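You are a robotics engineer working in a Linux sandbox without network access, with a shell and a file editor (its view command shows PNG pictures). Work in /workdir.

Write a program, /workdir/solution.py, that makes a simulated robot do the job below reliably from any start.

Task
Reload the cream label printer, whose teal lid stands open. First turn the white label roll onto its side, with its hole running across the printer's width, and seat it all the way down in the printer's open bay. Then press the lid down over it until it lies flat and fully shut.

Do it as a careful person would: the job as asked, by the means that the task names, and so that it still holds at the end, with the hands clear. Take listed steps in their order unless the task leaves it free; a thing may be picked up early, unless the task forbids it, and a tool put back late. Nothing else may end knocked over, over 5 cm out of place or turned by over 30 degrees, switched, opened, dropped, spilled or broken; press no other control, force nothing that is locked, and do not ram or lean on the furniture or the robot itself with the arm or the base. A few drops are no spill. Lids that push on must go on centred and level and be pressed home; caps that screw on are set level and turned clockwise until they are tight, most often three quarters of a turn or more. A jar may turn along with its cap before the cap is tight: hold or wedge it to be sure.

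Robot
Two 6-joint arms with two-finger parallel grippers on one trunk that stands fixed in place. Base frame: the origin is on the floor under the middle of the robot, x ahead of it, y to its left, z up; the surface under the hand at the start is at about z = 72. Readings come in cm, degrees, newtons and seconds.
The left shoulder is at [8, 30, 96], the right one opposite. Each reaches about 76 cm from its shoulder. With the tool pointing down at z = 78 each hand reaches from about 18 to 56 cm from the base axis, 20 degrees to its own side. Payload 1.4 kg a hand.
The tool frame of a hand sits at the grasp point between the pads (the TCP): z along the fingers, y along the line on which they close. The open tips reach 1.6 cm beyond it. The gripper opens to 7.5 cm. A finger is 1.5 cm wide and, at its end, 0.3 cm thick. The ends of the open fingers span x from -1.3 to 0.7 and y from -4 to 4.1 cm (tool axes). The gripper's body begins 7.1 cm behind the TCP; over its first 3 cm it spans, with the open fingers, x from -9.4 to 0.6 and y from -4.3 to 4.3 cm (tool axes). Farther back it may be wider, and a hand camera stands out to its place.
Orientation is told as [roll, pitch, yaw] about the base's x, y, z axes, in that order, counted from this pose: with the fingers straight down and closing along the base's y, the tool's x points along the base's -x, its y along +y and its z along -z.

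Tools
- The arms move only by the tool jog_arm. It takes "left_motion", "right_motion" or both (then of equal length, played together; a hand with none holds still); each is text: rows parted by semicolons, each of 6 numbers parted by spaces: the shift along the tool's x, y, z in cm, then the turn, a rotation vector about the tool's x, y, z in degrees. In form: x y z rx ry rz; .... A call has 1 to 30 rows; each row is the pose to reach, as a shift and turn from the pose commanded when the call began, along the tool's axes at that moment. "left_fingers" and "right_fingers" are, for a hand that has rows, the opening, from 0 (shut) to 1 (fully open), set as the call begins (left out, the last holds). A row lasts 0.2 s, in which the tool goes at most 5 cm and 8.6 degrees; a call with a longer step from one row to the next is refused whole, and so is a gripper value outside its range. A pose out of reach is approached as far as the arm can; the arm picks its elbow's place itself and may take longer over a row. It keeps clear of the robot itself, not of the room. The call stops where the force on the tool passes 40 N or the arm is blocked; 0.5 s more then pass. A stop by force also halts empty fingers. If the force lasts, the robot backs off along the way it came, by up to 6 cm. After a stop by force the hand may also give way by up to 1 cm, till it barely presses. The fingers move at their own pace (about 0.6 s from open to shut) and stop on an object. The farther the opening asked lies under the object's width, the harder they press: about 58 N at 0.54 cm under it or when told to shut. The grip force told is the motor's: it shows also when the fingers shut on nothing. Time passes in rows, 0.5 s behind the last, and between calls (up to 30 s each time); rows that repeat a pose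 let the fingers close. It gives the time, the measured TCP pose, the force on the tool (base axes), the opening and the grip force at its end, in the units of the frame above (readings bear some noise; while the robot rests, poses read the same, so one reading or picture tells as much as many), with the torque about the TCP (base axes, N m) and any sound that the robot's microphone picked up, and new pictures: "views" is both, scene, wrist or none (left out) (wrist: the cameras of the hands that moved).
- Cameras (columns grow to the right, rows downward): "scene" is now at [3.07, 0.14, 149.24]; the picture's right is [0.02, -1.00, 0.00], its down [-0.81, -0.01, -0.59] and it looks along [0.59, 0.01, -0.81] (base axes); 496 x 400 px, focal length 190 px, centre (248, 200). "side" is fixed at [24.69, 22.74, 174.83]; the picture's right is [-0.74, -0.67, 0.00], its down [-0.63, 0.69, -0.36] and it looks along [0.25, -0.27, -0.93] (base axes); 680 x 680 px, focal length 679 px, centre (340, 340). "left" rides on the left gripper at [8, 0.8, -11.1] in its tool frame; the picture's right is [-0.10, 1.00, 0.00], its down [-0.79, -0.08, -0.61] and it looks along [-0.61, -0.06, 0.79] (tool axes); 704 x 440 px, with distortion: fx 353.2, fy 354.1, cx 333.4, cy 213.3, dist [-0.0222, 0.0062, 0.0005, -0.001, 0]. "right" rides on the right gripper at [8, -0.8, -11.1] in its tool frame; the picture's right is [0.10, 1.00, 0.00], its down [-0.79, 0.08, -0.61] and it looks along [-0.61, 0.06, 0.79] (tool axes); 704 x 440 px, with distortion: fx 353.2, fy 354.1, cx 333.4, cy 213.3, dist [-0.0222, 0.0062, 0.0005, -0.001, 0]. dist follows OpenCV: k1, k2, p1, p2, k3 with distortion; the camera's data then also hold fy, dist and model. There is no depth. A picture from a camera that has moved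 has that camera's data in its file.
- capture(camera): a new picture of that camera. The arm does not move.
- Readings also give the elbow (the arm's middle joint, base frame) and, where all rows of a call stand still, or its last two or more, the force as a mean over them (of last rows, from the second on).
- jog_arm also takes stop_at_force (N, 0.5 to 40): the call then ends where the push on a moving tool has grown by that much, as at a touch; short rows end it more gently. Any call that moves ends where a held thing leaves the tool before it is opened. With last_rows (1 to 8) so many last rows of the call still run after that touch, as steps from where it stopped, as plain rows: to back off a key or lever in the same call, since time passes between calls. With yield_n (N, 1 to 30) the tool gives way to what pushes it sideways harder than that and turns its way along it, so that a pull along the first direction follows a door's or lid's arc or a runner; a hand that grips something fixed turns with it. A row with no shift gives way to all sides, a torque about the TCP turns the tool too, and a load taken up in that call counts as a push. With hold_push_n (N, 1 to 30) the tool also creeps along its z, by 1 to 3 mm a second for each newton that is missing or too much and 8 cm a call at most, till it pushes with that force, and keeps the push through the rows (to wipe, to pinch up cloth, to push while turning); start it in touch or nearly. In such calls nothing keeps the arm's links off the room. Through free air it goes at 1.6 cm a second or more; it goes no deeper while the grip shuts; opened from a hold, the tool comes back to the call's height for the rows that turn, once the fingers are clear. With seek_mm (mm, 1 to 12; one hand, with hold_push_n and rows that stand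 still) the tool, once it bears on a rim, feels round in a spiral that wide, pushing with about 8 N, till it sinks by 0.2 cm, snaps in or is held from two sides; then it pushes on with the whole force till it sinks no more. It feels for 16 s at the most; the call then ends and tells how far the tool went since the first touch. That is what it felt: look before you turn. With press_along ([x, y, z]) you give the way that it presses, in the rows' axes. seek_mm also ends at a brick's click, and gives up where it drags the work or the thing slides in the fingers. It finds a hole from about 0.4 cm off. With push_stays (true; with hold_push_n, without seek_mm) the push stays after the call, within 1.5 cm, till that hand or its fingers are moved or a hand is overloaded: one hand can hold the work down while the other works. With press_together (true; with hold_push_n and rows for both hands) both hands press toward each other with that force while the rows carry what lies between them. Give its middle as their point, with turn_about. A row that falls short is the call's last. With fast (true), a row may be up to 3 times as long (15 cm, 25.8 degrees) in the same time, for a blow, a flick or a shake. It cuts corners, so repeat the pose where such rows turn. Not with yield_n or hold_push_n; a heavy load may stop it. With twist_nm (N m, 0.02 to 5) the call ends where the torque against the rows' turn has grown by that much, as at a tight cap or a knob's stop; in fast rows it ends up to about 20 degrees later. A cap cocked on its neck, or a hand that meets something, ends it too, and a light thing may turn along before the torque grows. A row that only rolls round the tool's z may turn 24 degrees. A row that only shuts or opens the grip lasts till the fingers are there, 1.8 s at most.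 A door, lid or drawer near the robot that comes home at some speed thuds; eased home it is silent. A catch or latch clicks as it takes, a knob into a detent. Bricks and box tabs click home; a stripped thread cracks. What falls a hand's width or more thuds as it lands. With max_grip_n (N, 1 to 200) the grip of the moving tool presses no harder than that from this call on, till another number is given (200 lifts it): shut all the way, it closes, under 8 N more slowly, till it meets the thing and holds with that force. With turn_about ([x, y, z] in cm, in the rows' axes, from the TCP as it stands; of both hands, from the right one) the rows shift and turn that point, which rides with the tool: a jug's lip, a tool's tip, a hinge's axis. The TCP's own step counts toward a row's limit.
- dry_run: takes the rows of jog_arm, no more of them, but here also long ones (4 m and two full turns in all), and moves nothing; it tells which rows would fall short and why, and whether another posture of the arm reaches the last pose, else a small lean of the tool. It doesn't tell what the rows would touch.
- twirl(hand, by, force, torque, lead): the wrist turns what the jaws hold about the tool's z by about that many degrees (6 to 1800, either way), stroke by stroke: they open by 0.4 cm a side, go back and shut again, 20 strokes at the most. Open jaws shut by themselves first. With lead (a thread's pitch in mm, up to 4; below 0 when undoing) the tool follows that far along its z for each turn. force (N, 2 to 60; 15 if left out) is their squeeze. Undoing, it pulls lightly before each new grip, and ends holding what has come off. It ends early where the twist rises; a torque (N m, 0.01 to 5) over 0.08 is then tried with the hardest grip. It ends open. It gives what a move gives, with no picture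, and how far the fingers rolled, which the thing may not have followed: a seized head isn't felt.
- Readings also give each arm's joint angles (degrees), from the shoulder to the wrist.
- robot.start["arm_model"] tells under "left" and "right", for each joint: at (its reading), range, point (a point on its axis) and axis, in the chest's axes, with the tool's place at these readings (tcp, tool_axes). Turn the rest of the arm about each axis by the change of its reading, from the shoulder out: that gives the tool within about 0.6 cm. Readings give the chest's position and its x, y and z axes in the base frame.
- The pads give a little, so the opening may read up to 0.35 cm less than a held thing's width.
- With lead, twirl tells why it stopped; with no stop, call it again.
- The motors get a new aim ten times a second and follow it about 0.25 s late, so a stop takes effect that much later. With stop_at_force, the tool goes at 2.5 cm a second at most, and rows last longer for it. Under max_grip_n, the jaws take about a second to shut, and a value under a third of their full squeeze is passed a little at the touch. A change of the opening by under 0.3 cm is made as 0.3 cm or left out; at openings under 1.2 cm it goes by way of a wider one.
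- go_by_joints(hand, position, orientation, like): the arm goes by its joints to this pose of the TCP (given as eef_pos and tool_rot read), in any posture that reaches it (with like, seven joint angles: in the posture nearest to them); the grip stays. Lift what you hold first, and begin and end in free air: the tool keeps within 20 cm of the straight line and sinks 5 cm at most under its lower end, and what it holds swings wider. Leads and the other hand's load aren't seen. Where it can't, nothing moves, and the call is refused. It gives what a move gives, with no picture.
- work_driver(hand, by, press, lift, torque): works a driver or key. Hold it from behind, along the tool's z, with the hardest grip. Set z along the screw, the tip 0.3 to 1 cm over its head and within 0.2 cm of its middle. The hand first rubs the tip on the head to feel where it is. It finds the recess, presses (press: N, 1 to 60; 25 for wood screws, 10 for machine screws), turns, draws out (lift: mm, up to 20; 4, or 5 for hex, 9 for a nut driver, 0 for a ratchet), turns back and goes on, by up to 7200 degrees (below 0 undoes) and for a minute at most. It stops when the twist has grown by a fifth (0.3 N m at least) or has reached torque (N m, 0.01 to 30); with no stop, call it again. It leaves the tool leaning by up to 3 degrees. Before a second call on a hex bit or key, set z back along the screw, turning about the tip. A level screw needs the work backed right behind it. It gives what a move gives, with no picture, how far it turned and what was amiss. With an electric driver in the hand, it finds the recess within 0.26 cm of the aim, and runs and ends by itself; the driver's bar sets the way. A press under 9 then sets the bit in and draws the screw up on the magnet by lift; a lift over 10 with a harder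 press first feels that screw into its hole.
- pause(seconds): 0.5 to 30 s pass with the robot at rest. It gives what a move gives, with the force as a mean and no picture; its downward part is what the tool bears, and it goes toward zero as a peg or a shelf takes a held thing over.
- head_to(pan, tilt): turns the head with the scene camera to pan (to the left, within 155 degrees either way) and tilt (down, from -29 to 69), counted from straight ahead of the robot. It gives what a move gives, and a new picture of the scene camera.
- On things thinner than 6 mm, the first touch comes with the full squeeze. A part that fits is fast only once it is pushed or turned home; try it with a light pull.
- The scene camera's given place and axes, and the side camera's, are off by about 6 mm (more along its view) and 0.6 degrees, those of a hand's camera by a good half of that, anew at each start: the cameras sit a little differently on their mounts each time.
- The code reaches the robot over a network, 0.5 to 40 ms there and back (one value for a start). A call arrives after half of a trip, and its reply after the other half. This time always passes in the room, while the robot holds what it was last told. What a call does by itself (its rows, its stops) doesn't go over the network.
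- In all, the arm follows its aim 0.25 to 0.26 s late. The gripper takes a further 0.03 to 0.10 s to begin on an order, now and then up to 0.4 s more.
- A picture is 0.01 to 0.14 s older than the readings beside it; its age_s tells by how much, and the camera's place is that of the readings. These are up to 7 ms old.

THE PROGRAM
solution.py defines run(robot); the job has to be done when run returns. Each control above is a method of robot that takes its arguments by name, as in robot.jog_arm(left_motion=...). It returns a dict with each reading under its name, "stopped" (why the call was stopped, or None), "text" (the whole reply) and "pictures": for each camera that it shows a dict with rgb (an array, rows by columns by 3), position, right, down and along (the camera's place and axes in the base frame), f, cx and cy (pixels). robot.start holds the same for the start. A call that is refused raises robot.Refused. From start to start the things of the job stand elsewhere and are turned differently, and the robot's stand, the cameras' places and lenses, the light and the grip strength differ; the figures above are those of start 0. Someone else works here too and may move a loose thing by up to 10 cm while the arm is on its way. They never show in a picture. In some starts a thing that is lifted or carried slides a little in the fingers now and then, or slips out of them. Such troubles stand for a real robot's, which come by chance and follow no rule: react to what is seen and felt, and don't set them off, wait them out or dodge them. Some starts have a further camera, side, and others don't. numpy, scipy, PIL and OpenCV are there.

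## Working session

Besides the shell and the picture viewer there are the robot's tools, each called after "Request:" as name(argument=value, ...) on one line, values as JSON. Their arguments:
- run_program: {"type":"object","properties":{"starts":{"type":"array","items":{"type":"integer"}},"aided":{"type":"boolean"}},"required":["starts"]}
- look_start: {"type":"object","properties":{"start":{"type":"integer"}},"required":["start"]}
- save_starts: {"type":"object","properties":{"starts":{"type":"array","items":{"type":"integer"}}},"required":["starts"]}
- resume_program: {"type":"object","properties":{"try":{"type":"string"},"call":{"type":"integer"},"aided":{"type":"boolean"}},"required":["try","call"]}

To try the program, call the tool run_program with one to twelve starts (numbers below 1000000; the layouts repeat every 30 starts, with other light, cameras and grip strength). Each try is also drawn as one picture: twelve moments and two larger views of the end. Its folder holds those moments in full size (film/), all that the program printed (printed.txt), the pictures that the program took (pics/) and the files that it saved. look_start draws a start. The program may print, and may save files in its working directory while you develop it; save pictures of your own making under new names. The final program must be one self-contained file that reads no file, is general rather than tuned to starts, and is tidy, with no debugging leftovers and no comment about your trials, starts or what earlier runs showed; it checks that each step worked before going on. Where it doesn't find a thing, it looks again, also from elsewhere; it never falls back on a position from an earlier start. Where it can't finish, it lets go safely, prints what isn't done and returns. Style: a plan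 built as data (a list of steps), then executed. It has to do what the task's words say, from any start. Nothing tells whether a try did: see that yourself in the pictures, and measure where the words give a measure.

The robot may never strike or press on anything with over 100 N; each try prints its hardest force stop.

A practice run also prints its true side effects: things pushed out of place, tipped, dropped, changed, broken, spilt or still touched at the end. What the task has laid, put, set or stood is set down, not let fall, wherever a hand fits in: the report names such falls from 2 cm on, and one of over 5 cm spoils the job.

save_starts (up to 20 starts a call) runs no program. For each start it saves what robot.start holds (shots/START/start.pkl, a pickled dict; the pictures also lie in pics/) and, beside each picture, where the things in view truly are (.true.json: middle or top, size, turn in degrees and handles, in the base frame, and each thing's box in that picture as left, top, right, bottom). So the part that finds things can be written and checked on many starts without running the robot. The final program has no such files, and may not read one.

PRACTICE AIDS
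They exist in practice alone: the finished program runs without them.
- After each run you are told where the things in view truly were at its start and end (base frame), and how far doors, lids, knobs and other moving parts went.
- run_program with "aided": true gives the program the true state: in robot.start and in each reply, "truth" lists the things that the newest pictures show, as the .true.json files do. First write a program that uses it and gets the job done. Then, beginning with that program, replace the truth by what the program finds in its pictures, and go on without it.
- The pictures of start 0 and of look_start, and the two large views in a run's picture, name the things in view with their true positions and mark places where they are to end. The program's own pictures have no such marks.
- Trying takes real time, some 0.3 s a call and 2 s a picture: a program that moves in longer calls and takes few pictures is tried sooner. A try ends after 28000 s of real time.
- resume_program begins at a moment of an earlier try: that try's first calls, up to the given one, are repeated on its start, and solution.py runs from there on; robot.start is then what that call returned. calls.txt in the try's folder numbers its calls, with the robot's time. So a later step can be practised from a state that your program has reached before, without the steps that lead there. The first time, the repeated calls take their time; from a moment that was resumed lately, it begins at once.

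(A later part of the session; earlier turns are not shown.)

```bash
cd /workdir && cat src/g_job.py src/h_plan.py; cat dev/dbg.py dev/build.py
```

```text
# ---------------------------------------------------------------- grips

WALL_OPENING, WALL_DEPTH = 4.8, 1.1    # opening on the way in, and how deep a finger goes into the core
ENDS_DEPTH, ENDS_LEAN = 1.6, 28.0      # how far the tips go below the lying roll's top, and the tool's lean
LAID_TILT = 82.0                       # the wrist is singular near 90; the roll settles the rest of the way
LID_PRESS = 4.5                        # how far the aim goes past the touch; the arm gives about 4 N a cm
# The lid's angle, the tool's lean, and how far the tips are behind the lid's top as it is drawn down.
LID_ARC = [(90, 52, 1.2), (75, 44, 0.7), (60, 35, 0.2), (45, 31, 0), (30, 28, 0), (12, 26, 0)]
VIEWPOINT = np.array([-2.0, 0.0, 14.0])  # a place in the tool frame that the camera sees clear of the fingers


def inner_finger(arm, opening):
    """The middle of the fingertip that goes into the core, in the tool frame."""
    return np.array([-0.3, -arm.inward * (opening / 2 + 0.22), FINGERTIP[2]])


def wall_grip(arm, roll, axes, depth):
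    return tool_at(roll[:3, 3] + (ROLL_LENGTH / 2 - depth) * Z, axes, inner_finger(arm, WALL_OPENING))


def ends_grip(roll, axes, depth):
    """The tool pose over a lying roll; `axes` are turned the least so as to close along its hole."""
    off = (heading(roll[:3, 2]) - heading(axes[:, 1]) + 90) % 180 - 90
    return tool_at(roll[:3, 3] + (ROLL_RADIUS - depth) * Z, turn(off * Z) @ axes)


def grip_options(arm, roll):
    """Tool poses that grip the roll as it rests, the best first."""
    bearing = heading(roll[:3, 3] - arm.shoulder)
    if is_upright(roll):
        yaw = arm.inward * np.clip(arm.inward * bearing + 15, 30, 70)
        return [wall_grip(arm, roll, tool_axes(0, -lean, yaw), WALL_DEPTH) for lean in (0, 10, 20, 28)]
    yaw = bearing + (heading(roll[:3, 2]) - bearing) % 180 - 90
    return [ends_grip(roll, tool_axes(0, -lean, yaw), ENDS_DEPTH) for lean in (ENDS_LEAN, 18, 38, 8)]


def carried(place_xy, yaw, tilt, clearance):
    """The pose of a roll tipped from upright by `tilt`, with its lowest point that far over the table."""
    half_height = (ROLL_RADIUS * abs(np.sin(np.radians(tilt))) + ROLL_LENGTH / 2 * np.cos(np.radians(tilt)))
    return frame(np.r_[place_xy[:2], TABLE_Z + clearance + half_height], turn(yaw * Z) @ turn(tilt * X))


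# ---------------------------------------------------------------- the job

class Job:
    """What is known of the scene, and the steps that work on it."""

    def __init__(self, robot):
        self.robot = robot
        self.readings = dict(robot.start)
        self.left, self.right = (Arm(robot, self.readings, side) for side in ("left", "right"))
        self.printer = None  # pose of the printer
        self.roll = None     # pose of the roll at rest, None while it isn't known
        self.arm = None      # the arm that is to take the roll, or holds it
        self.hold = None     # pose of the roll in that arm's tool frame
        self.seated = False

    # ---- looking

    def scene_views(self):
        """Views of the table: as things stand, then with the arms parked, then with the head turned."""
        for attempt, direction in enumerate([None, None, (0, 60), (25, 50), (-25, 50)]):
            if attempt == 1:
                self.park()
            reply = (self.robot.capture(camera="scene") if direction is None
                     else self.robot.head_to(pan=direction[0], tilt=direction[1]))
            view = View(reply["pictures"]["scene"])
            for body in self.left.bodies() + self.right.bodies():
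                view.block(body, 2)
            yield view

    def see_roll(self, arm, view, guess, spread):
        """The resting roll's pose in a view of the arm's camera, or None if it isn't near the guess."""
        roll, share = locate(view, roll_edges, guess, spread, [2, 2, 2, 4, 4, 4])
        return arm.straighten(roll, levelled(roll)) if share > 0.6 else None

    def see_held_roll(self):
        """Measures how the roll sits in the hand, where it may have slid."""
        arm = self.arm
        if not arm.holding:
            raise Setback(f"the fingers hold nothing (opening {arm.opening} cm)")
        view = arm.look()
        roll, share = locate(view, roll_edges, arm.pose @ self.hold, 1.3, [1, 1, 1, 5, 5, 5])
        if share > 0.72:
            self.hold = np.linalg.inv(arm.pose) @ roll
        view.block(place(arm.pose @ self.hold, roll_body()))
        return view

    def see_printer(self, view, spread, outline=printer_edges):
        """Measures where the printer stands for the left hand."""
        printer, share = locate(view, outline, self.printer, spread, [spread] * 3 + [1.5 * spread] * 3)
        if share < 0.55:
            raise Setback("the printer isn't where it was")
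        self.printer = self.left.straighten(printer, self.printer[:3, :3])
        view.pose = self.left.pose @ self.left.mount

    def by_printer(self, point, lean, yaw=0.0):
        """The tool pose with the fingertips at a point of the printer's frame."""
        return tool_at(place(self.printer, point), self.printer[:3, :3] @ tool_axes(0, -lean, yaw))

    def choose_grip(self, roll):
        """The arm and the tool pose to take the roll with, or None if no arm reaches it."""
        right_first = is_upright(roll)
        for arm in (self.right, self.left) if right_first else (self.left, self.right):
            for grip in grip_options(arm, roll):
                if arm.leeway(grip, tool_at(roll[:3, 3], grip[:3, :3], VIEWPOINT), shifted(grip, 10 * Z)) > 8:
                    return arm, grip
        return None

    def inspect(self, guess):
        """Looks round a guess with the hand that would take the roll there. Returns whether it's found."""
        for _ in range(3):
            choice = self.choose_grip(guess)
            if choice is None:
                return False
            arm, grip = choice
            self.park(but=arm)
            arm.travel(tool_at(guess[:3, 3], grip[:3, :3], VIEWPOINT), FULL_OPENING)
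            view = arm.look()
            self.roll = self.see_roll(arm, view, guess, 3.5)
            if self.roll is not None:
                self.arm = arm
                return True
            found = search_roll(view, guess[:3, 3], (12, 12))
            if not found or found[0][0] < 0.3:
                return False
            guess = found[0][1]
        return False

    # ---- steps

    def find_printer(self):
        for view in self.scene_views():
            printer = find_printer(view)
            if printer is not None:
                printer, share, _ = fit_edges(view, printer_edges, printer, [1, 1, 0.2, 0.5, 0.5, 3], (3, 2, 2))
                if share > 0.6:
                    self.printer = frame(np.r_[printer[:2, 3], TABLE_Z], turn(heading(printer[:, 0]) * Z))
                    return
        raise Setback("the printer is not to be seen")

    def find_roll(self):
        if self.roll is not None and self.inspect(self.roll):
            return
        self.roll = None
        for view in self.scene_views():
            view.block(place(self.printer, box([DECK_FRONT, -DECK_SIDE, 0], [DECK_BACK, DECK_SIDE, DECK_Z])), 0)
            for match, guess in search_roll(view, [34, -5], (20, 40))[:2]:
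                if match > 0.3 and self.inspect(guess):
                    return
        raise Setback("the roll is not to be seen")

    def take_roll(self, grip, opening, widths, across):
        """Homes in on the roll by sight, lowers the fingers round it and grips.

        grip(roll, depth) gives the tool pose; the opening has to end within `widths`.
        """
        arm = self.arm
        arm.move(grip(self.roll, -3.5), opening=opening)
        for attempt in range(6):
            roll = self.see_roll(arm, arm.look(), self.roll, 2.5)
            if roll is None:
                raise Setback("the roll has moved")
            moved, self.roll = np.linalg.norm(roll[:3, 3] - self.roll[:3, 3]), roll
            if attempt > 0 and moved < 0.35:
                break
            arm.settle(grip(roll, -2.2), 0.25, 3)
            arm.lower(grip(roll, -0.8), 0.7, across(roll))
        depth = WALL_DEPTH if is_upright(roll) else ENDS_DEPTH
        if arm.lower(grip(roll, depth), 0.35, across(roll)) > 0.5:
            raise Setback("a finger came down on the roll")
        self.hold = np.linalg.inv(arm.pose) @ roll
        arm.grip(0)
        if not widths[0] < arm.opening < widths[1]:
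            raise Setback(f"the grip on the roll reads {arm.opening} cm")
        self.see_held_roll()

    def take_by_wall(self):
        axes = self.choose_grip(self.roll)[1][:3, :3]
        self.roll = frame(self.roll[:3, 3], turn((heading(axes[:, 1]) - 90) * Z))
        self.take_roll(lambda roll, depth: wall_grip(self.arm, roll, axes, depth),
                       WALL_OPENING, (2.4, 3.9), lambda roll: None)

    def take_by_ends(self):
        axes = self.choose_grip(self.roll)[1][:3, :3]
        self.take_roll(lambda roll, depth: ends_grip(roll, axes, depth),
                       FULL_OPENING, (ROLL_LENGTH - 0.4, ROLL_LENGTH + 0.15), lambda roll: roll[:3, 2])

    def laying_place(self):
        """A free place off the printer's front corner, and a yaw, that suit both arms."""
        arm, options = self.arm, []
        for ahead, aside in ((-13, 17), (-13, 20), (-15, 15)):
            spot = place(self.printer, [ahead, -arm.inward * aside, 0])
            for yaw in range(-40, 41, 5):
                turning = [carried(spot, yaw, arm.inward * tilt, 2) @ np.linalg.inv(self.hold)
                           for tilt in (0, 45, 70, LAID_TILT)]
                room = arm.leeway(*turning, shifted(turning[-1], -3 * Z - 3 * turning[-1][:3, 2]))
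                if room > 0 and self.left.leeway(*grip_options(self.left, resting_roll(*spot[:2], yaw + 90))[:1]) > 15:
                    options.append((min(room, 12) - 0.1 * abs(yaw) - 0.3 * abs(aside - 17), spot, yaw))
        if not options:
            raise Setback("there is no place in reach to lay the roll down")
        return max(options, key=lambda option: option[0])[1:]

    def lay_down(self):
        arm = self.arm
        spot, yaw = self.laying_place()

        def tool(tilt, clearance):
            return carried(spot, yaw, arm.inward * tilt, clearance) @ np.linalg.inv(self.hold)

        arm.move(shifted(arm.aim, 3 * Z), tool(0, 3), stride=2)
        self.see_held_roll()
        arm.move(*(tool(tilt, 3) for tilt in (20, 40, 60, LAID_TILT)), stride=2)
        self.see_held_roll()
        if arm.lower(tool(LAID_TILT, -2.5), 0.5, give=0.6) < 0.2:
            raise Setback("the roll didn't meet the table")
        self.leave_core()

    def leave_core(self):
        """Opens, keeps the inner finger in the middle of the core as the roll settles, and draws it out."""
        arm = self.arm
        roll = arm.pose @ self.hold
        arm.grip(WALL_OPENING)
        for _ in range(3):
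            seen, share = locate(arm.look(), roll_edges, roll, 1.0, [1, 1, 1, 6, 6, 6])
            roll = seen if share > 0.5 else roll
            off = relative(roll, place(arm.pose, inner_finger(arm, arm.opening))) * [1, 1, 0]
            if share <= 0.5 or np.linalg.norm(off) < 0.3:
                break
            arm.move(shifted(arm.aim, -roll[:3, :3] @ off), stride=0.5)
        outward = roll[:3, 2]
        arm.move(shifted(arm.aim, 3 * outward), stride=0.6)
        self.roll, self.hold = resting_roll(*roll[:2, 3], heading(outward)), None
        back = nudged(arm.aim, np.r_[3 * outward + 5 * Z, 30 * unit(np.cross(outward, Z))])
        arm.move(back, arm.parked)

    def find_bay(self):
        self.park(but=self.left)
        self.left.travel(self.by_printer([-10, 0, 18], 14), FULL_OPENING)
        self.see_printer(self.left.look(), 4)
        self.left.move(self.by_printer([-3, 0, 16], ENDS_LEAN))
        self.see_printer(self.left.look(), 2)

    def over_bay(self, height, lean):
        """The tool pose that holds the roll square to the bay, with its middle that high over the deck."""
        hole = self.hold[:3, 2] * np.sign(self.hold[1, 2])
        axes = self.printer[:3, :3] @ tool_axes(0, -lean, 0) @ turn(np.degrees(np.cross(hole, Y)))
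        middle = place(self.printer, [(BAY_FRONT + BAY_BACK) / 2, 0, DECK_Z + height])
        return tool_at(middle, axes, self.hold[:3, 3])

    def put_in_bay(self):
        arm, carrying = self.left, ROLL_RADIUS + 3.5
        lean = next((a for a in range(26, 38, 2) if arm.leeway(self.over_bay(carrying + 1, a)) > 14), 38)
        arm.move(shifted(arm.aim, (self.over_bay(carrying + 0.7, lean)[2, 3] - arm.aim[2, 3]) * Z), stride=2)
        self.see_held_roll()
        arm.move(self.over_bay(carrying, lean), stride=2)
        for _ in range(3):
            arm.settle(self.over_bay(ROLL_RADIUS + 2, lean), 0.3, 2)
            for _ in range(2):
                self.see_printer(self.see_held_roll(), 1.2)
                arm.lower(self.over_bay(ROLL_RADIUS + 0.7, lean), 0.7, self.printer[:3, 1])
            arm.lower(self.over_bay(ROLL_RADIUS - 0.7, lean), 0.5, self.printer[:3, 1])
            if arm.lower(self.over_bay(0.5, lean), 0.8, give=1.2) < 0.5:
                break
            arm.move(self.over_bay(carrying, lean), stride=1)
        else:
            raise Setback("the roll comes down on the bay's rim")
        self.see_printer(self.see_held_roll(), 0.8)
        # The bay leaves no room to open the fingers in, so their tips stop just over the deck.
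        release = self.over_bay(0, lean)
        release = shifted(release, (self.printer[2, 3] + DECK_Z + 0.1 - place(release, FINGERTIP)[2]) * Z)
        arm.lower(release, 0.5, give=0.7)
        arm.grip(FULL_OPENING)
        self.roll = self.hold = None
        arm.move(shifted(arm.aim, 5 * Z), stride=1)

    def check_seat(self):
        self.left.move(self.by_printer([-3, 0, 17], 18))
        view = self.left.look()
        self.see_printer(view, 2)
        seat = self.printer @ frame([(BAY_FRONT + BAY_BACK) / 2, 0, BAY_FLOOR + ROLL_RADIUS], turn(90 * X))
        roll, share = locate(view, seated_roll_edges(self.printer, seat), seat, 1.0, [1, 0.5, 1, 2, 2, 2])
        above = roll[2, 3] - seat[2, 3]
        print(f"seat: share {share:.2f}, {above:.1f} cm over the floor")
        if share < 0.5 or above > 1.0:
            self.roll = None
            raise Setback("the roll is not down in the bay")
        self.seated = True

    def on_lid(self, angle, lean, behind, aside=-5.2):
        """The tool pose with the tips `behind` cm off the lid's top, near its free edge."""
        point = place(lid_frame(angle), [LID_LENGTH - 2.4, aside, LID_DEPTH + behind])
        return self.by_printer(point, lean, -15)

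    def swing_lid(self):
        """Hooks the shut fingers over the lid's edge, beside its tab, and draws it down along its arc."""
        arm = self.left
        hooked = self.on_lid(LID_OPEN, 57, 1.8)
        over = tool_at(place(hooked, FINGERTIP) + 5 * Z, self.printer[:3, :3] @ tool_axes(0, -70, -15))
        arm.travel(self.by_printer([-3, 5, 24], 35, -15), 0)
        arm.move(shifted(over, self.printer[:3, :3] @ [-12, 3, 2]), over)
        arm.move(nudged(over, 0.5 * difference(over, hooked) * [1, 1, 0.8, 2, 2, 2]), stride=1)
        arm.lower(shifted(hooked, -1.2 * Z), 0.6, give=0.5)
        felt = arm.aim[:3, 3] - hooked[:3, 3]
        arm.move(*(shifted(self.on_lid(*row), felt * row[0] / LID_OPEN) for row in LID_ARC), stride=0.8)

    def press_lid(self):
        arm = self.left
        arm.move(shifted(arm.aim, 2 * Z), self.on_lid(0, 25, 4, 0), stride=1.5)
        arm.settle(self.on_lid(0, 25, 2.5, 0), 0.3, 2)
        if arm.lower(self.on_lid(0, 25, -1.5, 0), 0.6) < 0.2:
            raise Setback("the fingers didn't meet the lid")
        touching = arm.aim
        arm.move(shifted(touching, -LID_PRESS * Z), stride=0.7)
        arm.move(shifted(touching, 5 * Z), stride=1.5)

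    def check_lid(self):
        self.left.move(self.by_printer([-9, 0, 15.5], 20), opening=FULL_OPENING)
        view = self.left.look()
        shut, ajar = (locate(view, shut_printer_edges(angle), self.printer, 1.5, [2, 2, 2, 3, 3, 3])[1]
                      for angle in (0, 2.5))
        print(f"lid: shut {shut:.2f} ajar {ajar:.2f}")
        if shut < max(ajar, 0.65):
            raise Setback("the lid doesn't lie flat")

    def park(self, but=None):
        for arm in (self.left, self.right):
            if arm is not but and np.linalg.norm(arm.aim[:3, 3] - arm.parked[:3, 3]) > 1:
                arm.travel(arm.parked)

    def let_go(self):
        """Leaves whatever was being done: sets a held roll down, opens and rises."""
        for arm in (self.left, self.right):
            if arm.holding:
                arm.lower(shifted(arm.pose, -14 * Z), 0.8)
            arm.grip(FULL_OPENING if arm.opening > 6 else WALL_OPENING)
            if arm.pose[2, 3] < TRAVEL_Z:
                arm.move(shifted(arm.aim, -4 * arm.pose[:3, 2] + 3 * Z), stride=1.5)
        self.hold = None


# ---------------------------------------------------------------- the plan

Step = namedtuple("Step", "name action needed fall_back")


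def always(job):
    return True


def roll_stands(job):
    return not job.seated and is_upright(job.roll)


def roll_is_out(job):
    return not job.seated


PLAN = [
    Step("find the printer", Job.find_printer, always, "find the printer"),
    Step("find the roll", Job.find_roll, roll_is_out, "find the roll"),
    Step("take the roll by its wall", Job.take_by_wall, roll_stands, "find the roll"),
    Step("lay the roll on its side", Job.lay_down, roll_stands, "find the roll"),
    Step("find the bay", Job.find_bay, roll_is_out, "find the printer"),
    Step("check that the roll lies on its side", Job.find_roll, roll_is_out, "find the roll"),
    Step("take the roll by its ends", Job.take_by_ends, roll_is_out, "find the roll"),
    Step("lower the roll into the bay", Job.put_in_bay, roll_is_out, "find the roll"),
    Step("check that the roll is seated", Job.check_seat, roll_is_out, "find the roll"),
    Step("swing the lid down", Job.swing_lid, always, "swing the lid down"),
    Step("press the lid shut", Job.press_lid, always, "swing the lid down"),
    Step("check that the lid lies flat", Job.check_lid, always, "swing the lid down"),
    Step("take the hands away", Job.park, always, "take the hands away"),
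]
MOST_SETBACKS = 3


def run(robot):
    job = Job(robot)
    names = [step.name for step in PLAN]
    index = setbacks = 0
    while index < len(PLAN):
        step = PLAN[index]
        try:
            if step.needed(job):
                step.action(job)
            index += 1
        except (Setback, robot.Refused) as trouble:
            print(f"Could not {step.name}: {trouble}.")
            setbacks += 1
            job.let_go()
            if setbacks > MOST_SETBACKS:
                print("Not done: " + "; ".join(names[index:]) + ".")
                return
            index = names.index(step.fall_back)
    print("The roll is seated and the lid is shut.")
# ---- development tracing
np.set_printoptions(precision=2,suppress=True,linewidth=200)
_log=open('trace.txt','w'); _state={'n':0,'truth':{}, 'job':None}
def _p(*a): print(*a,file=_log); _log.flush()
_locate=locate
def locate(view,outline,guess,spread,slack):
    P,sh=_locate(view,outline,guess,spread,slack)
    nm=getattr(outline,'__name__','?')
    T=_state['truth'].get('label printer' if 'printer' in nm or 'lambda' in nm else 'label roll',{})
    _p(f'   locate #{_state["n"]} {nm} share {sh:.2f} at',P[:3,3],'moved',difference(guess,P),'true',T.get('centre'),T.get('yaw'),T.get('tilt'))
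    im=view.rgb[...,::-1].clip(0,255).astype(np.uint8).copy()
    E=outline(relative(P,view.eye)); px=view.project(place(P,E[:,:3])); ok=view.lookup(view.gray,px)[1]
    for u in px[ok]: cv2.circle(im,(int(u[0]+.5),int(u[1]+.5)),1,(0,0,255),-1)
    cv2.putText(im,f'{_state["n"]} {nm} {sh:.2f}',(4,18),0,.6,(0,255,255),2)
    cv2.imwrite(f'fit{_state["n"]:03d}.jpg',im); _state['n']+=1
    return P,sh
_lower=Arm.lower
def _lw(self,goal,*a,**k):
    c=_state.get('calls',0); r=_lower(self,goal,*a,**k)
    _p(f'   lower left {r:.2f} calls {_state["calls"]-c} err',difference(self.pose,goal),'lag',difference(self.pose,self.aim)[:3]); return r
Arm.lower=_lw
class _Spy:
    def __init__(s,r): s._r=r; s.start=r.start; s.Refused=r.Refused; _state['calls']=0
    def __getattr__(s,n):
        f=getattr(s._r,n)
        def g(**k):
            r=f(**k); _state['calls']+=1
            for t in r.get('truth') or []: _state['truth'][t['name']]=t
            for key in r:
                if 'out of reach' in key: _p('   !! SHORT',_state['calls'],r[key])
            if r.get('stopped') or r.get('heard'): _p('   !!',_state['calls'],n,r.get('stopped'),r.get('heard'),r['text'][:200].replace('\n',' ') if r.get('stopped') else '')
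            return r
        return g
def _wrap(st):
    def act(job):
        _p('==',st.name,'call',_state['calls'],'t',job.readings['clock'])
        try: st.action(job)
        except Setback as e: _p('   SETBACK',e,'call',_state['calls']); raise
        finally: _p('   w',job.left.opening,job.right.opening,'twist',*[difference(np.eye(4),frame([0,0,0],a.twist))[3:] for a in(job.left,job.right)])
    return st._replace(action=act)
PLAN=[_wrap(s) for s in PLAN]
_run=run
def run(robot): _run(_Spy(robot))
import sys,os
parts=[f for f in sorted(os.listdir('/workdir/src')) if f.endswith('.py')]
t=''.join(open('/workdir/src/'+f).read().rstrip('\n')+'\n\n' for f in parts).rstrip('\n')+'\n'
for extra in sys.argv[1:]: t+='\n'+open('/workdir/dev/'+extra).read()
open('/workdir/solution.py','w').write(t)
compile(t,'solution.py','exec'); print(len(t.splitlines()),'lines')
```

```bash
cd /workdir && ls runs | tail -8; cut -c1-190 runs/013_start7/trace.txt
```

```text
010_start0
011_start0
011_start3
012_start3
013_start10
013_start3
013_start4
013_start7
== find the printer call 0 t 0.0
   w 7.5 7.5 twist [0. 0. 0.] [0. 0. 0.]
== find the roll call 1 t 0.0
   locate #0 roll_edges share 0.88 at [ 33.7  -18.27  75.76] moved [ 1.2   1.23  0.16  1.39 -6.53 -0.  ] true [32.5, -19.3, 75.6] 63.0 0
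   w 7.5 7.5 twist [0. 0. 0.] [-2.74  6.09 -0.01]
== take the roll by its wall call 7 t 7.7
   locate #1 roll_edges share 0.92 at [ 32.37 -18.25  75.89] moved [ 0.25  0.36  0.42 -0.49  1.69 -0.  ] true [32.5, -19.3, 75.6] 63.0 0
   lower left 0.08 calls 2 err [ 0.1   0.09 -0.08  0.18 -0.19 -0.08] lag [-0.17 -0.01 -0.23]
   locate #2 roll_edges share 0.91 at [ 32.61 -18.14  75.84] moved [-0.01  0.03 -0.09  0.26  0.3  -0.  ] true [32.5, -19.3, 75.6] 63.0 0
   lower left 0.01 calls 6 err [-0.05  0.   -0.01 -0.15 -0.11  0.17] lag [-0.22 -0.1  -0.28]
   locate #3 roll_edges share 0.87 at [ 32.73 -18.01  75.83] moved [-0.06  0.22 -0.07  0.08  0.32 -0.  ] true [32.5, -19.1, 75.6] 65.0 0
   w 7.5 3.18 twist [0. 0. 0.] [-1.68  4.4  -0.03]
== lay the roll on its side call 22 t 20.5
   locate #4 roll_edges share 0.95 at [28.01 -4.78 78.25] moved [-0.22  0.03 -0.05  0.88  2.89  0.04] true [28.5, -6.6, 78.0] 25.0 4
   !! SHORT 25 row 15 (row 15: the arm would meet the robot's body; short by 0.6 cm and 5.0 degrees)
   !! SHORT 26 row 1 (row 1: the arm would meet the robot's body; short by 0.2 cm and 4.0 degrees)
   locate #5 roll_edges share 0.91 at [28.05 -5.04 78.78] moved [-0.59  0.29 -0.14  0.87  2.35  6.13] true [28.6, -5.7, 78.3] 9.0 68
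   !! SHORT 28 row 1 (row 1: the arm would meet the robot's body; short by 0.4 cm and 5.0 degrees)
   !! SHORT 29 row 1 (row 1: the arm would meet the robot's body; short by 0.4 cm and 5.0 degrees)
   !! SHORT 30 row 1 (row 1: the arm would meet the robot's body; short by 0.4 cm and 5.0 degrees)
   !! SHORT 31 row 1 (row 1: the arm would meet the robot's body; short by 0.3 cm and 5.0 degrees)
   !! SHORT 32 row 1 (row 1: the arm would meet the robot's body; short by 0.4 cm and 5.0 degrees)
   !! SHORT 33 row 1 (row 1: the arm would meet the robot's body; short by 0.3 cm and 5.0 degrees)
   !! SHORT 34 row 1 (row 1: the arm would meet the robot's body; short by 0.3 cm and 5.0 degrees)
   !! SHORT 35 row 1 (row 1: the arm would meet the robot's body; short by 0.3 cm and 5.0 degrees)
   !! SHORT 36 row 1 (row 1: the arm would meet the robot's body; short by 0.3 cm and 5.0 degrees)
   !! SHORT 37 row 1 (row 1: the arm would meet the robot's body; short by 0.4 cm and 5.0 degrees)
   !! SHORT 38 row 1 (row 1: the arm would meet the robot's body; short by 0.3 cm and 5.0 degrees)
   !! SHORT 39 row 1 (row 1: the arm would meet the robot's body; short by 0.3 cm and 5.0 degrees)
   !! SHORT 40 row 1 (row 1: the arm would meet the robot's body; short by 0.4 cm and 5.0 degrees)
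   !! SHORT 41 row 1 (row 1: the arm would meet the robot's body; short by 0.3 cm and 5.0 degrees)
   !! SHORT 42 row 1 (row 1: the arm would meet the robot's body; short by 0.3 cm and 5.0 degrees)
   !! SHORT 43 row 1 (row 1: the arm would meet the robot's body; short by 0.3 cm and 5.0 degrees)
   !! SHORT 44 row 1 (row 1: the arm would meet the robot's body; short by 0.4 cm and 5.0 degrees)
   !! SHORT 45 row 1 (row 1: the arm would meet the robot's body; short by 0.3 cm and 5.0 degrees)
   !! SHORT 46 row 1 (row 1: the arm would meet the robot's body; short by 0.4 cm and 5.0 degrees)
   !! SHORT 47 row 1 (row 1: the arm would meet the robot's body; short by 0.3 cm and 5.0 degrees)
   !! SHORT 48 row 1 (row 1: the arm would meet the robot's body; short by 0.3 cm and 5.0 degrees)
   !! SHORT 49 row 1 (row 1: the arm would meet the robot's body; short by 0.3 cm and 5.0 degrees)
   !! SHORT 50 row 1 (row 1: the arm would meet the robot's body; short by 0.3 cm and 5.0 degrees)
   !! SHORT 51 row 1 (row 1: the arm would meet the robot's body; short by 0.4 cm and 5.0 degrees)
   !! SHORT 52 row 1 (row 1: the arm would meet the robot's body; short by 0.4 cm and 5.0 degrees)
   !! SHORT 53 row 1 (row 1: the arm would meet the robot's body; short by 0.4 cm and 5.0 degrees)
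   !! SHORT 54 row 1 (row 1: the arm would meet the robot's body; short by 0.3 cm and 5.0 degrees)
   !! SHORT 55 row 1 (row 1: the arm would meet the robot's body; short by 0.4 cm and 5.0 degrees)
   !! SHORT 56 row 1 (row 1: the arm would meet the robot's body; short by 0.3 cm and 5.0 degrees)
   !! SHORT 57 row 1 (row 1: the arm would meet the robot's body; short by 0.3 cm and 5.0 degrees)
   !! SHORT 58 row 1 (row 1: the arm would meet the robot's body; short by 0.3 cm and 5.0 degrees)
   !! SHORT 59 row 1 (row 1: the arm would meet the robot's body; short by 0.3 cm and 5.0 degrees)
   !! SHORT 60 row 1 (row 1: the arm would meet the robot's body; short by 0.3 cm and 5.0 degrees)
   !! SHORT 61 row 1 (row 1: the arm would meet the robot's body; short by 0.4 cm and 5.0 degrees)
   !! SHORT 62 row 1 (row 1: the arm would meet the robot's body; short by 0.3 cm and 5.0 degrees)
   !! SHORT 63 row 1 (row 1: the arm would meet the robot's body; short by 0.3 cm and 5.0 degrees)
   !! SHORT 64 row 1 (row 1: the arm would meet the robot's body; short by 0.3 cm and 5.0 degrees)
   !! SHORT 65 row 1 (row 1: the arm would meet the robot's body; short by 0.3 cm and 5.0 degrees)
   !! SHORT 66 row 1 (row 1: the arm would meet the robot's body; short by 0.3 cm and 5.0 degrees)
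   !! SHORT 67 row 1 (row 1: the arm would meet the robot's body; short by 0.3 cm and 5.0 degrees)
   !! SHORT 68 row 1 (row 1: the arm would meet the robot's body; short by 0.4 cm and 5.0 degrees)
   !! SHORT 69 row 1 (row 1: the arm would meet the robot's body; short by 0.3 cm and 5.0 degrees)
   !! SHORT 70 row 1 (row 1: the arm would meet the robot's body; short by 0.3 cm and 5.0 degrees)
   !! SHORT 71 row 1 (row 1: the arm would meet the robot's body; short by 0.3 cm and 5.0 degrees)
   !! SHORT 72 row 1 (row 1: the arm would meet the robot's body; short by 0.3 cm and 5.0 degrees)
   !! SHORT 73 row 1 (row 1: the arm would meet the robot's body; short by 0.4 cm and 5.0 degrees)
   !! SHORT 74 row 1 (row 1: the arm would meet the robot's body; short by 0.4 cm and 5.0 degrees)
   !! SHORT 75 row 1 (row 1: the arm would meet the robot's body; short by 0.3 cm and 5.0 degrees)
   !! SHORT 76 row 1 (row 1: the arm would meet the robot's body; short by 0.3 cm and 5.0 degrees)
   !! SHORT 77 row 1 (row 1: the arm would meet the robot's body; short by 0.3 cm and 5.0 degrees)
   !! SHORT 78 row 1 (row 1: the arm would meet the robot's body; short by 0.3 cm and 5.0 degrees)
   !! SHORT 79 row 1 (row 1: the arm would meet the robot's body; short by 0.4 cm and 5.0 degrees)
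   !! SHORT 80 row 1 (row 1: the arm would meet the robot's body; short by 0.3 cm and 5.0 degrees)
   !! SHORT 81 row 1 (row 1: the arm would meet the robot's body; short by 0.3 cm and 5.0 degrees)
   !! SHORT 82 row 1 (row 1: the arm would meet the robot's body; short by 0.3 cm and 5.0 degrees)
   !! SHORT 83 row 1 (row 1: the arm would meet the robot's body; short by 0.4 cm and 5.0 degrees)
   !! SHORT 84 row 1 (row 1: the arm would meet the robot's body; short by 0.3 cm and 5.0 degrees)
   !! SHORT 85 row 1 (row 1: the arm would meet the robot's body; short by 0.3 cm and 5.0 degrees)
   !! SHORT 86 row 1 (row 1: the arm would meet the robot's body; short by 0.3 cm and 5.0 degrees)
   !! SHORT 87 row 1 (row 1: the arm would meet the robot's body; short by 0.3 cm and 5.0 degrees)
   !! SHORT 88 row 1 (row 1: the arm would meet the robot's body; short by 0.3 cm and 5.0 degrees)
   !! SHORT 89 row 1 (row 1: the arm would meet the robot's body; short by 0.4 cm and 5.0 degrees)
   !! SHORT 90 row 1 (row 1: the arm would meet the robot's body; short by 0.4 cm and 5.0 degrees)
   !! SHORT 91 row 1 (row 1: the arm would meet the robot's body; short by 0.3 cm and 5.0 degrees)
   !! SHORT 92 row 1 (row 1: the arm would meet the robot's body; short by 0.3 cm and 5.0 degrees)
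   !! SHORT 93 row 1 (row 1: the arm would meet the robot's body; short by 0.3 cm and 5.0 degrees)
   !! SHORT 94 row 1 (row 1: the arm would meet the robot's body; short by 0.3 cm and 5.0 degrees)
   !! SHORT 95 row 1 (row 1: the arm would meet the robot's body; short by 0.3 cm and 5.0 degrees)
   !! SHORT 96 row 1 (row 1: the arm would meet the robot's body; short by 0.3 cm and 5.0 degrees)
   !! SHORT 97 row 1 (row 1: the arm would meet the robot's body; short by 0.3 cm and 5.0 degrees)
   !! SHORT 98 row 1 (row 1: the arm would meet the robot's body; short by 0.4 cm and 5.0 degrees)
   !! SHORT 99 row 1 (row 1: the arm would meet the robot's body; short by 0.3 cm and 5.0 degrees)
   !! SHORT 100 row 1 (row 1: the arm would meet the robot's body; short by 0.3 cm and 5.0 degrees)
   !! SHORT 101 row 1 (row 1: the arm would meet the robot's body; short by 0.3 cm and 5.0 degrees)
   !! SHORT 102 row 1 (row 1: the arm would meet the robot's body; short by 0.3 cm and 5.0 degrees)
   !! SHORT 103 row 1 (row 1: the arm would meet the robot's body; short by 0.3 cm and 5.0 degrees)
   !! SHORT 104 row 1 (row 1: the arm would meet the robot's body; short by 0.3 cm and 5.0 degrees)
   !! SHORT 105 row 1 (row 1: the arm would meet the robot's body; short by 0.3 cm and 5.0 degrees)
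   !! SHORT 106 row 1 (row 1: the arm would meet the robot's body; short by 0.3 cm and 5.0 degrees)
   !! SHORT 107 row 1 (row 1: the arm would meet the robot's body; short by 0.3 cm and 5.0 degrees)
   lower left 5.54 calls 80 err [-0.08 -0.59 -5.54 12.23 -1.8  -4.57] lag [0. 0. 0.]
   locate #6 roll_edges share 0.89 at [27.77 -5.15 77.67] moved [-0.13 -0.05 -1.05 -7.67 -1.45 -2.07] true [28.2, -5.9, 77.3] 10.0 60
   !! SHORT 110 row 1 (row 1: the arm would meet the robot's body; short by 0.4 cm and 0.0 degrees)
   locate #7 roll_edges share 0.88 at [27.76 -5.15 77.66] moved [-0.    0.   -0.   -0.04  0.02  0.03] true [28.2, -5.9, 77.3] 10.0 60
   !! SHORT 112 row 1 (row 1: the arm would meet the robot's body; short by 0.4 cm and 0.0 degrees)
   locate #8 roll_edges share 0.88 at [27.76 -5.14 77.66] moved [-0.    0.01 -0.   -0.02  0.01  0.02] true [28.2, -5.9, 77.3] 10.0 60
   !! SHORT 114 row 1 (row 1: the arm would meet the robot's body; short by 0.5 cm and 0.0 degrees)
   w 7.5 4.83 twist [0. 0. 0.] [-1.68  4.4  -0.03]
== find the bay call 116 t 95.1
   locate #9 printer_edges share 0.79 at [40.55 12.39 71.63] moved [-0.83  0.46 -0.37  0.61  1.78  0.73] true [41.0, 12.0, 76.2] -90.0 0
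   locate #10 printer_edges share 0.93 at [41.3  12.3  71.72] moved [ 0.13  0.24 -0.2   0.07  0.09  0.09] true [41.0, 12.0, 76.2] -90.0 0
   w 7.5 4.83 twist [ 0.84 -1.87  0.63] [-1.68  4.4  -0.03]
== check that the roll lies on its side call 120 t 99.9
   locate #11 roll_edges share 0.51 at [28.06 -6.69 76.44] moved [ 0.3  -1.55  0.44  0.44  0.02 -5.08] true [27.7, -7.0, 76.0] -2.0 90
   locate #12 roll_edges share 0.50 at [ 53.17 -22.56  77.18] moved [ 0.67  0.94  1.18 -0.04  0.01  5.26] true [27.7, -7.0, 76.0] -2.0 90
   locate #13 roll_edges share 0.54 at [ 67.14 -23.78  73.12] moved [ 1.64 -0.78 -2.88  0.94  0.09 -3.44] true [27.7, -7.0, 76.0] -2.0 90
   locate #14 roll_edges share 0.66 at [31.58 -6.77 74.  ] moved [ 1.08  0.23 -2.    2.02  0.2  -5.55] true [27.7, -7.0, 76.0] -2.0 90
   w 7.5 7.5 twist [ 2.64 -1.67 -0.28] [-1.68  4.4  -0.03]
== take the roll by its ends call 133 t 123.0
   locate #15 roll_edges share 0.74 at [29.9  -7.48 74.57] moved [-1.69 -0.2   0.61 -0.47 -0.   -1.1 ] true [27.7, -7.0, 76.0] -2.0 90
   lower left 0.07 calls 15 err [-0.04 -0.13 -0.07 -0.41 -0.11 -0.09] lag [-0.35  0.14 -0.56]
   locate #16 roll_edges share 1.00 at [27.52 -6.81 76.19] moved [-2.37  0.59  1.62 -1.38  0.02 -1.81] true [27.3, -7.0, 76.0] -2.0 90
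   lower left 0.08 calls 15 err [ 0.05  0.   -0.08  0.09 -0.17  0.03] lag [-0.1   0.2  -0.57]
   locate #17 roll_edges share 1.00 at [26.87 -6.64 76.24] moved [-0.66  0.05  0.04 -0.13  0.01  0.53] true [26.6, -6.9, 76.0] -1.0 90
   lower left 0.04 calls 7 err [ 0.01 -0.01 -0.04 -0.31 -0.06  0.02] lag [-0.15  0.16 -0.5 ]
   locate #18 roll_edges share 0.88 at [26.81 -6.65 76.28] moved [-0.06 -0.02  0.05  0.04 -0.    0.01] true [26.6, -6.9, 76.0] -1.0 90
   !! SHORT 195 row 1 (row 1: the arm would meet the robot's body; short by 0.4 cm and 0.0 degrees)
   !! SHORT 196 row 1 (row 1: the arm would meet the robot's body; short by 0.4 cm and 0.0 degrees)
   !! SHORT 197 row 1 (row 1: the arm would meet the robot's body; short by 0.4 cm and 0.0 degrees)
   !! SHORT 199 row 1 (row 1: the arm would meet the robot's body; short by 0.3 cm and 0.0 degrees)
   !! SHORT 200 row 1 (row 1: the arm would meet the robot's body; short by 0.4 cm and 0.0 degrees)
   !! SHORT 201 row 1 (row 1: the arm would meet the robot's body; short by 0.4 cm and 0.0 degrees)
   !! SHORT 202 row 1 (row 1: the arm would meet the robot's body; short by 0.4 cm and 0.0 degrees)
   !! SHORT 203 row 1 (row 1: the arm would meet the robot's body; short by 0.4 cm and 0.0 degrees)
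   !! SHORT 204 row 1 (row 1: the arm would meet the robot's body; short by 0.3 cm and 0.0 degrees)
   !! SHORT 205 row 1 (row 1: the arm would meet the robot's body; short by 0.4 cm and 0.0 degrees)
   !! SHORT 206 row 1 (row 1: the arm would meet the robot's body; short by 0.3 cm and 0.0 degrees)
   !! SHORT 207 row 1 (row 1: the arm would meet the robot's body; short by 0.3 cm and 0.0 degrees)
   !! SHORT 208 row 1 (row 1: the arm would meet the robot's body; short by 0.3 cm and 0.0 degrees)
   !! SHORT 209 row 1 (row 1: the arm would meet the robot's body; short by 0.4 cm and 0.0 degrees)
   !! SHORT 210 row 1 (row 1: the arm would meet the robot's body; short by 0.4 cm and 0.0 degrees)
   !! SHORT 211 row 1 (row 1: the arm would meet the robot's body; short by 0.3 cm and 0.0 degrees)
   !! SHORT 212 row 1 (row 1: the arm would meet the robot's body; short by 0.3 cm and 0.0 degrees)
   !! SHORT 213 row 1 (row 1: the arm would meet the robot's body; short by 0.4 cm and 0.0 degrees)
   !! SHORT 214 row 1 (row 1: the arm would meet the robot's body; short by 0.4 cm and 0.0 degrees)
   !! SHORT 215 row 1 (row 1: the arm would meet the robot's body; short by 0.3 cm and 0.0 degrees)
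   !! SHORT 216 row 1 (row 1: the arm would meet the robot's body; short by 0.4 cm and 0.0 degrees)
   !! SHORT 217 row 1 (row 1: the arm would meet the robot's body; short by 0.3 cm and 0.0 degrees)
   !! SHORT 218 row 1 (row 1: the arm would meet the robot's body; short by 0.3 cm and 0.0 degrees)
   !! SHORT 219 row 1 (row 1: the arm would meet the robot's body; short by 0.3 cm and 0.0 degrees)
   !! SHORT 220 row 1 (row 1: the arm would meet the robot's body; short by 0.3 cm and 0.0 degrees)
   !! SHORT 221 row 1 (row 1: the arm would meet the robot's body; short by 0.3 cm and 0.0 degrees)
   !! SHORT 222 row 1 (row 1: the arm would meet the robot's body; short by 0.4 cm and 0.0 degrees)
   !! SHORT 223 row 1 (row 1: the arm would meet the robot's body; short by 0.3 cm and 0.0 degrees)
   !! SHORT 224 row 1 (row 1: the arm would meet the robot's body; short by 0.4 cm and 0.0 degrees)
   !! SHORT 225 row 1 (row 1: the arm would meet the robot's body; short by 0.3 cm and 0.0 degrees)
   !! SHORT 226 row 1 (row 1: the arm would meet the robot's body; short by 0.3 cm and 0.0 degrees)
   !! SHORT 227 row 1 (row 1: the arm would meet the robot's body; short by 0.4 cm and 0.0 degrees)
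   !! SHORT 228 row 1 (row 1: the arm would meet the robot's body; short by 0.4 cm and 0.0 degrees)
   !! SHORT 229 row 1 (row 1: the arm would meet the robot's body; short by 0.4 cm and 0.0 degrees)
   !! SHORT 230 row 1 (row 1: the arm would meet the robot's body; short by 0.3 cm and 0.0 degrees)
   !! SHORT 231 row 1 (row 1: the arm would meet the robot's body; short by 0.3 cm and 0.0 degrees)
   !! SHORT 232 row 1 (row 1: the arm would meet the robot's body; short by 0.4 cm and 0.0 degrees)
   !! SHORT 233 row 1 (row 1: the arm would meet the robot's body; short by 0.4 cm and 0.0 degrees)
   !! SHORT 234 row 1 (row 1: the arm would meet the robot's body; short by 0.4 cm and 0.0 degrees)
   !! SHORT 235 row 1 (row 1: the arm would meet the robot's body; short by 0.4 cm and 0.0 degrees)
   !! SHORT 236 row 1 (row 1: the arm would meet the robot's body; short by 0.4 cm and 0.0 degrees)
   !! SHORT 237 row 1 (row 1: the arm would meet the robot's body; short by 0.4 cm and 0.0 degrees)
   !! SHORT 238 row 2 (row 2: the arm would meet the robot's body; short by 0.3 cm and 0.0 degrees)
   !! SHORT 239 row 1 (row 1: the arm would meet the robot's body; short by 0.3 cm and 0.0 degrees)
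   !! SHORT 241 row 1 (row 1: the arm would meet the robot's body; short by 0.3 cm and 0.0 degrees)
   !! SHORT 242 row 1 (row 1: the arm would meet the robot's body; short by 0.3 cm and 0.0 degrees)
   !! SHORT 243 row 1 (row 1: the arm would meet the robot's body; short by 0.3 cm and 0.0 degrees)
   !! SHORT 244 row 1 (row 1: the arm would meet the robot's body; short by 0.3 cm and 0.0 degrees)
   !! SHORT 245 row 1 (row 1: the arm would meet the robot's body; short by 0.3 cm and 0.0 degrees)
   !! SHORT 246 row 2 (row 2: the arm would meet the robot's body; short by 0.4 cm and 0.0 degrees)
   !! SHORT 247 row 2 (row 2: the arm would meet the robot's body; short by 0.3 cm and 0.0 degrees)
   !! SHORT 248 row 1 (row 1: the arm would meet the robot's body; short by 0.4 cm and 0.0 degrees)
   !! SHORT 250 row 2 (row 2: the arm would meet the robot's body; short by 0.3 cm and 0.0 degrees)
   !! SHORT 251 row 2 (row 2: the arm would meet the robot's body; short by 0.3 cm and 0.0 degrees)
   !! SHORT 252 row 2 (row 2: the arm would meet the robot's body; short by 0.3 cm and 0.0 degrees)
   !! SHORT 254 row 2 (row 2: the arm would meet the robot's body; short by 0.3 cm and 0.0 degrees)
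   !! SHORT 257 row 1 (row 1: the arm would meet the robot's body; short by 0.3 cm and 0.0 degrees)
   !! SHORT 258 row 2 (row 2: the arm would meet the robot's body; short by 0.3 cm and 0.0 degrees)
   !! SHORT 261 row 1 (row 1: the arm would meet the robot's body; short by 0.3 cm and 0.0 degrees)
   !! SHORT 263 row 1 (row 1: the arm would meet the robot's body; short by 0.3 cm and 0.0 degrees)
   !! SHORT 264 row 2 (row 2: the arm would meet the robot's body; short by 0.3 cm and 0.0 degrees)
   lower left 0.28 calls 80 err [ 0.05 -0.02 -0.28 -0.09 -0.06  0.02] lag [0. 0. 0.]
   locate #19 roll_edges share 0.00 at [26.78 -6.63 76.27] moved [0. 0. 0. 0. 0. 0.] true [26.7, -6.9, 76.0] -1.0 90
   w 7.17 7.5 twist [ 0.92 -1.74  0.6 ] [-1.68  4.4  -0.03]
== lower the roll into the bay call 266 t 232.6
   locate #20 roll_edges share 0.98 at [26.56 -5.7  86.48] moved [ 0.07  0.02 -0.07  0.03  0.03  0.06] true [26.3, -6.1, 86.1] -3.0 93
   locate #21 roll_edges share 0.99 at [46.87 12.15 86.17] moved [-0.   -0.    0.   -0.06 -0.   -0.02] true [46.7, 11.9, 86.2] 0.0 90
   locate #22 printer_edges share 0.93 at [41.37 12.16 71.58] moved [ 0.04 -0.11 -0.15 -0.59 -0.39 -0.06] true [41.0, 12.0, 76.2] -90.0 0
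   lower left 0.09 calls 2 err [ 0.12  0.01 -0.09 -0.17 -0.56  0.07] lag [ 0.76 -0.23  1.37]
   locate #23 roll_edges share 0.99 at [46.57 12.3  84.9 ] moved [ 0.    0.   -0.    0.04 -0.01  0.01] true [46.4, 12.0, 85.0] 0.0 90
   locate #24 printer_edges share 0.98 at [41.28 12.32 71.64] moved [ 0.04 -0.03  0.02 -0.05 -0.05  0.  ] true [41.0, 12.0, 76.2] -90.0 0
   lower left 0.06 calls 0 err [ 0.15 -0.   -0.06 -0.26 -0.61  0.06] lag [ 0.76 -0.23  1.37]
   lower left -0.34 calls 6 err [ 0.15 -0.09  0.34 -0.26 -0.51  0.06] lag [ 0.77 -0.27  1.01]
   lower left 0.04 calls 4 err [ 0.02 -0.03 -0.04  0.1   0.09  0.02] lag [ 0.64 -0.21  0.74]
   locate #25 roll_edges share 0.90 at [46.75 12.31 80.69] moved [-0.   -0.    0.   -0.01  0.02 -0.04] true [46.6, 12.0, 80.8] 0.0 90
   locate #26 printer_edges share 0.90 at [41.23 12.37 71.67] moved [-0.03  0.04  0.02  0.52  0.11 -0.11] true [41.0, 12.0, 76.2] -90.0 0
   lower left -0.13 calls 7 err [ 0.03  0.03  0.13 -0.01 -0.1   0.16] lag [ 0.72 -0.3   0.56]
   w 7.5 7.5 twist [ 0.73 -1.4   0.5 ] [-1.68  4.4  -0.03]
== check that the roll is seated call 295 t 261.8
   locate #27 printer_edges share 0.82 at [41.02 12.01 71.82] moved [-0.24 -0.23  0.17 -0.29  0.45 -0.09] true [41.0, 12.0, 76.2] -90.0 0
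   locate #28 outline share 1.00 at [46.62 12.15 77.26] moved [-0.04  0.09  0.22 -0.08  0.   -0.16] true [46.5, 12.1, 77.2] 0.0 90
   w 7.5 7.5 twist [ 0.42 -1.85  0.49] [-1.68  4.4  -0.03]
== swing the lid down call 297 t 263.3
   lower left 2.23 calls 6 err [-0.38  0.05 -2.23  0.26  1.44  0.07] lag [-0.69 -0.03 -1.8 ]
   !! 308 jog_arm None click 
   w 0.0 7.5 twist [ 0.42 -1.85  0.49] [-1.68  4.4  -0.03]
== press the lid shut call 308 t 282.1
   lower left 1.12 calls 7 err [ 0.08 -0.   -1.12 -0.15 -0.21  0.07] lag [ 0.04  0.09 -1.8 ]
   w 0.0 7.5 twist [ 0.42 -1.85  0.49] [-1.68  4.4  -0.03]
== check that the lid lies flat call 320 t 296.8
   locate #29 <lambda> share 0.69 at [41.55 12.83 72.25] moved [ 0.39  0.73  0.41  4.16 -2.48  2.43] true [41.0, 12.0, 76.2] -90.0 0
   locate #30 <lambda> share 0.61 at [40.92 12.17 71.69] moved [-0.25  0.06 -0.15  0.12  1.36  0.03] true [41.0, 12.0, 76.2] -90.0 0
   w 7.49 7.5 twist [ 0.42 -1.85  0.49] [-1.68  4.4  -0.03]
== take the hands away call 322 t 298.3
   w 7.49 7.5 twist [ 0.42 -1.85  0.49] [-1.68  4.4  -0.03]
```

```bash
cd /workdir && cut -c1-190 runs/013_start4/trace.txt | head -40
```

```text
== find the printer call 0 t 0.0
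   w 7.51 7.51 twist [0. 0. 0.] [0. 0. 0.]
== find the roll call 1 t 0.0
   locate #0 roll_edges share 0.97 at [24.74  1.42 75.99] moved [-0.76  0.92  0.39  1.46  0.3   0.  ] true [25.1, 0.7, 75.6] -33.0 0
   w 7.51 7.51 twist [0. 0. 0.] [ 0.79  1.26 -0.01]
== take the roll by its wall call 7 t 9.1
   locate #1 roll_edges share 0.93 at [24.74  1.32 76.01] moved [-0.08  0.25  0.09  0.17  0.06  0.  ] true [25.1, 0.7, 75.6] -33.0 0
   lower left -0.07 calls 3 err [ 0.07 -0.04  0.07 -0.09  0.04 -0.02] lag [-0.06 -0.27 -0.47]
   locate #2 roll_edges share 0.97 at [24.73  1.29 75.99] moved [-0.01 -0.   -0.02 -0.03  0.13  0.  ] true [25.1, 0.7, 75.6] -33.0 0
   lower left 0.96 calls 5 err [ 0.08  0.22 -0.96  0.51 -0.17  0.18] lag [ 0.26  0.45 -1.34]
   SETBACK a finger came down on the roll call 19
   w 7.51 4.78 twist [0. 0. 0.] [ 1.02  1.34 -0.01]
== find the roll call 22 t 23.9
   locate #3 roll_edges share 0.96 at [25.    0.98 75.99] moved [ 0.26 -0.31 -0.01  0.04 -0.21  0.  ] true [25.1, 0.7, 75.6] -33.0 0
   w 7.51 7.51 twist [0. 0. 0.] [ 0.84  1.45 -0.01]
== take the roll by its wall call 25 t 26.1
   locate #4 roll_edges share 0.95 at [24.75  1.24 75.99] moved [-0.2   0.27  0.01  0.01  0.05 -0.  ] true [25.1, 0.7, 75.6] -33.0 0
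   lower left -0.12 calls 3 err [ 0.02 -0.01  0.12  0.17  0.03  0.08] lag [-0.13 -0.17 -0.37]
   locate #5 roll_edges share 0.96 at [24.82  1.23 75.99] moved [ 0.06 -0.01 -0.01 -0.08  0.18 -0.  ] true [25.1, 0.7, 75.6] -33.0 0
   lower left -0.07 calls 6 err [ 0.08  0.03  0.07 -0.09 -0.26 -0.13] lag [ 0.04 -0.25 -0.41]
   locate #6 roll_edges share 0.96 at [24.62  1.29 76.  ] moved [-0.36  0.15 -0.03 -0.08  0.47  0.  ] true [24.9, 0.7, 75.6] -34.0 0
   w 7.51 3.25 twist [0. 0. 0.] [ 1.03  1.31 -0.01]
== lay the roll on its side call 40 t 43.3
   locate #7 roll_edges share 0.96 at [30.94 -3.23 78.17] moved [-0.09  0.   -0.03  0.41  1.3  -0.02] true [31.1, -3.6, 77.9] -104.0 0
   locate #8 roll_edges share 0.95 at [31.6  -3.   78.78] moved [-0.02  0.   -0.    0.15  0.04  0.28] true [31.8, -2.9, 78.7] -152.0 81
   lower left 2.34 calls 7 err [-0.02 -0.02 -2.34 -0.92  0.97 -0.98] lag [-0.1  -0.06 -0.35]
   locate #9 roll_edges share 0.91 at [31.16 -2.89 76.  ] moved [-0.15  0.08 -0.36  6.47  0.38  2.11] true [31.5, -2.9, 76.0] -178.0 90
   locate #10 roll_edges share 0.89 at [30.87 -2.93 75.95] moved [-0.28 -0.04 -0.05  0.34  0.02  0.36] true [31.2, -2.9, 76.0] -178.0 90
   w 7.51 4.81 twist [0. 0. 0.] [ 1.03  1.31 -0.01]
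== find the bay call 57 t 66.5
   locate #11 printer_edges share 0.85 at [46.91 11.94 72.53] moved [ 0.6   0.    0.53  1.47 -1.78 -0.69] true [46.0, 12.0, 76.2] -90.0 0
   locate #12 printer_edges share 0.93 at [46.3  11.61 72.39] moved [-0.01  0.04  0.18 -0.27  0.21  0.48] true [46.0, 12.0, 76.2] -90.0 0
   w 7.51 4.81 twist [ 1.27  1.56 -0.47] [ 1.03  1.31 -0.01]
== check that the roll lies on its side call 61 t 71.2
   locate #13 roll_edges share 0.93 at [31.31 -4.56 77.34] moved [ 0.44 -1.63  1.34 -2.72 -0.16 -2.54] true [31.2, -2.9, 76.0] -178.0 90
   w 7.51 4.81 twist [-1.11  1.44  0.84] [ 1.03  1.31 -0.01]
== take the roll by its ends call 63 t 74.3
   locate #14 roll_edges share 0.98 at [31.37 -3.63 77.06] moved [ 0.07  0.42 -0.25  0.66  0.01  0.4 ] true [31.2, -2.9, 76.0] -178.0 90
   lower left 0.01 calls 4 err [-0.04  0.1  -0.01  0.14  0.07 -0.01] lag [-0.05  0.28 -0.59]
   locate #15 roll_edges share 1.00 at [31.21 -3.85 77.05] moved [-0.16 -0.11 -0.01  0.04  0.   -0.16] true [31.2, -2.9, 76.0] -178.0 90
```

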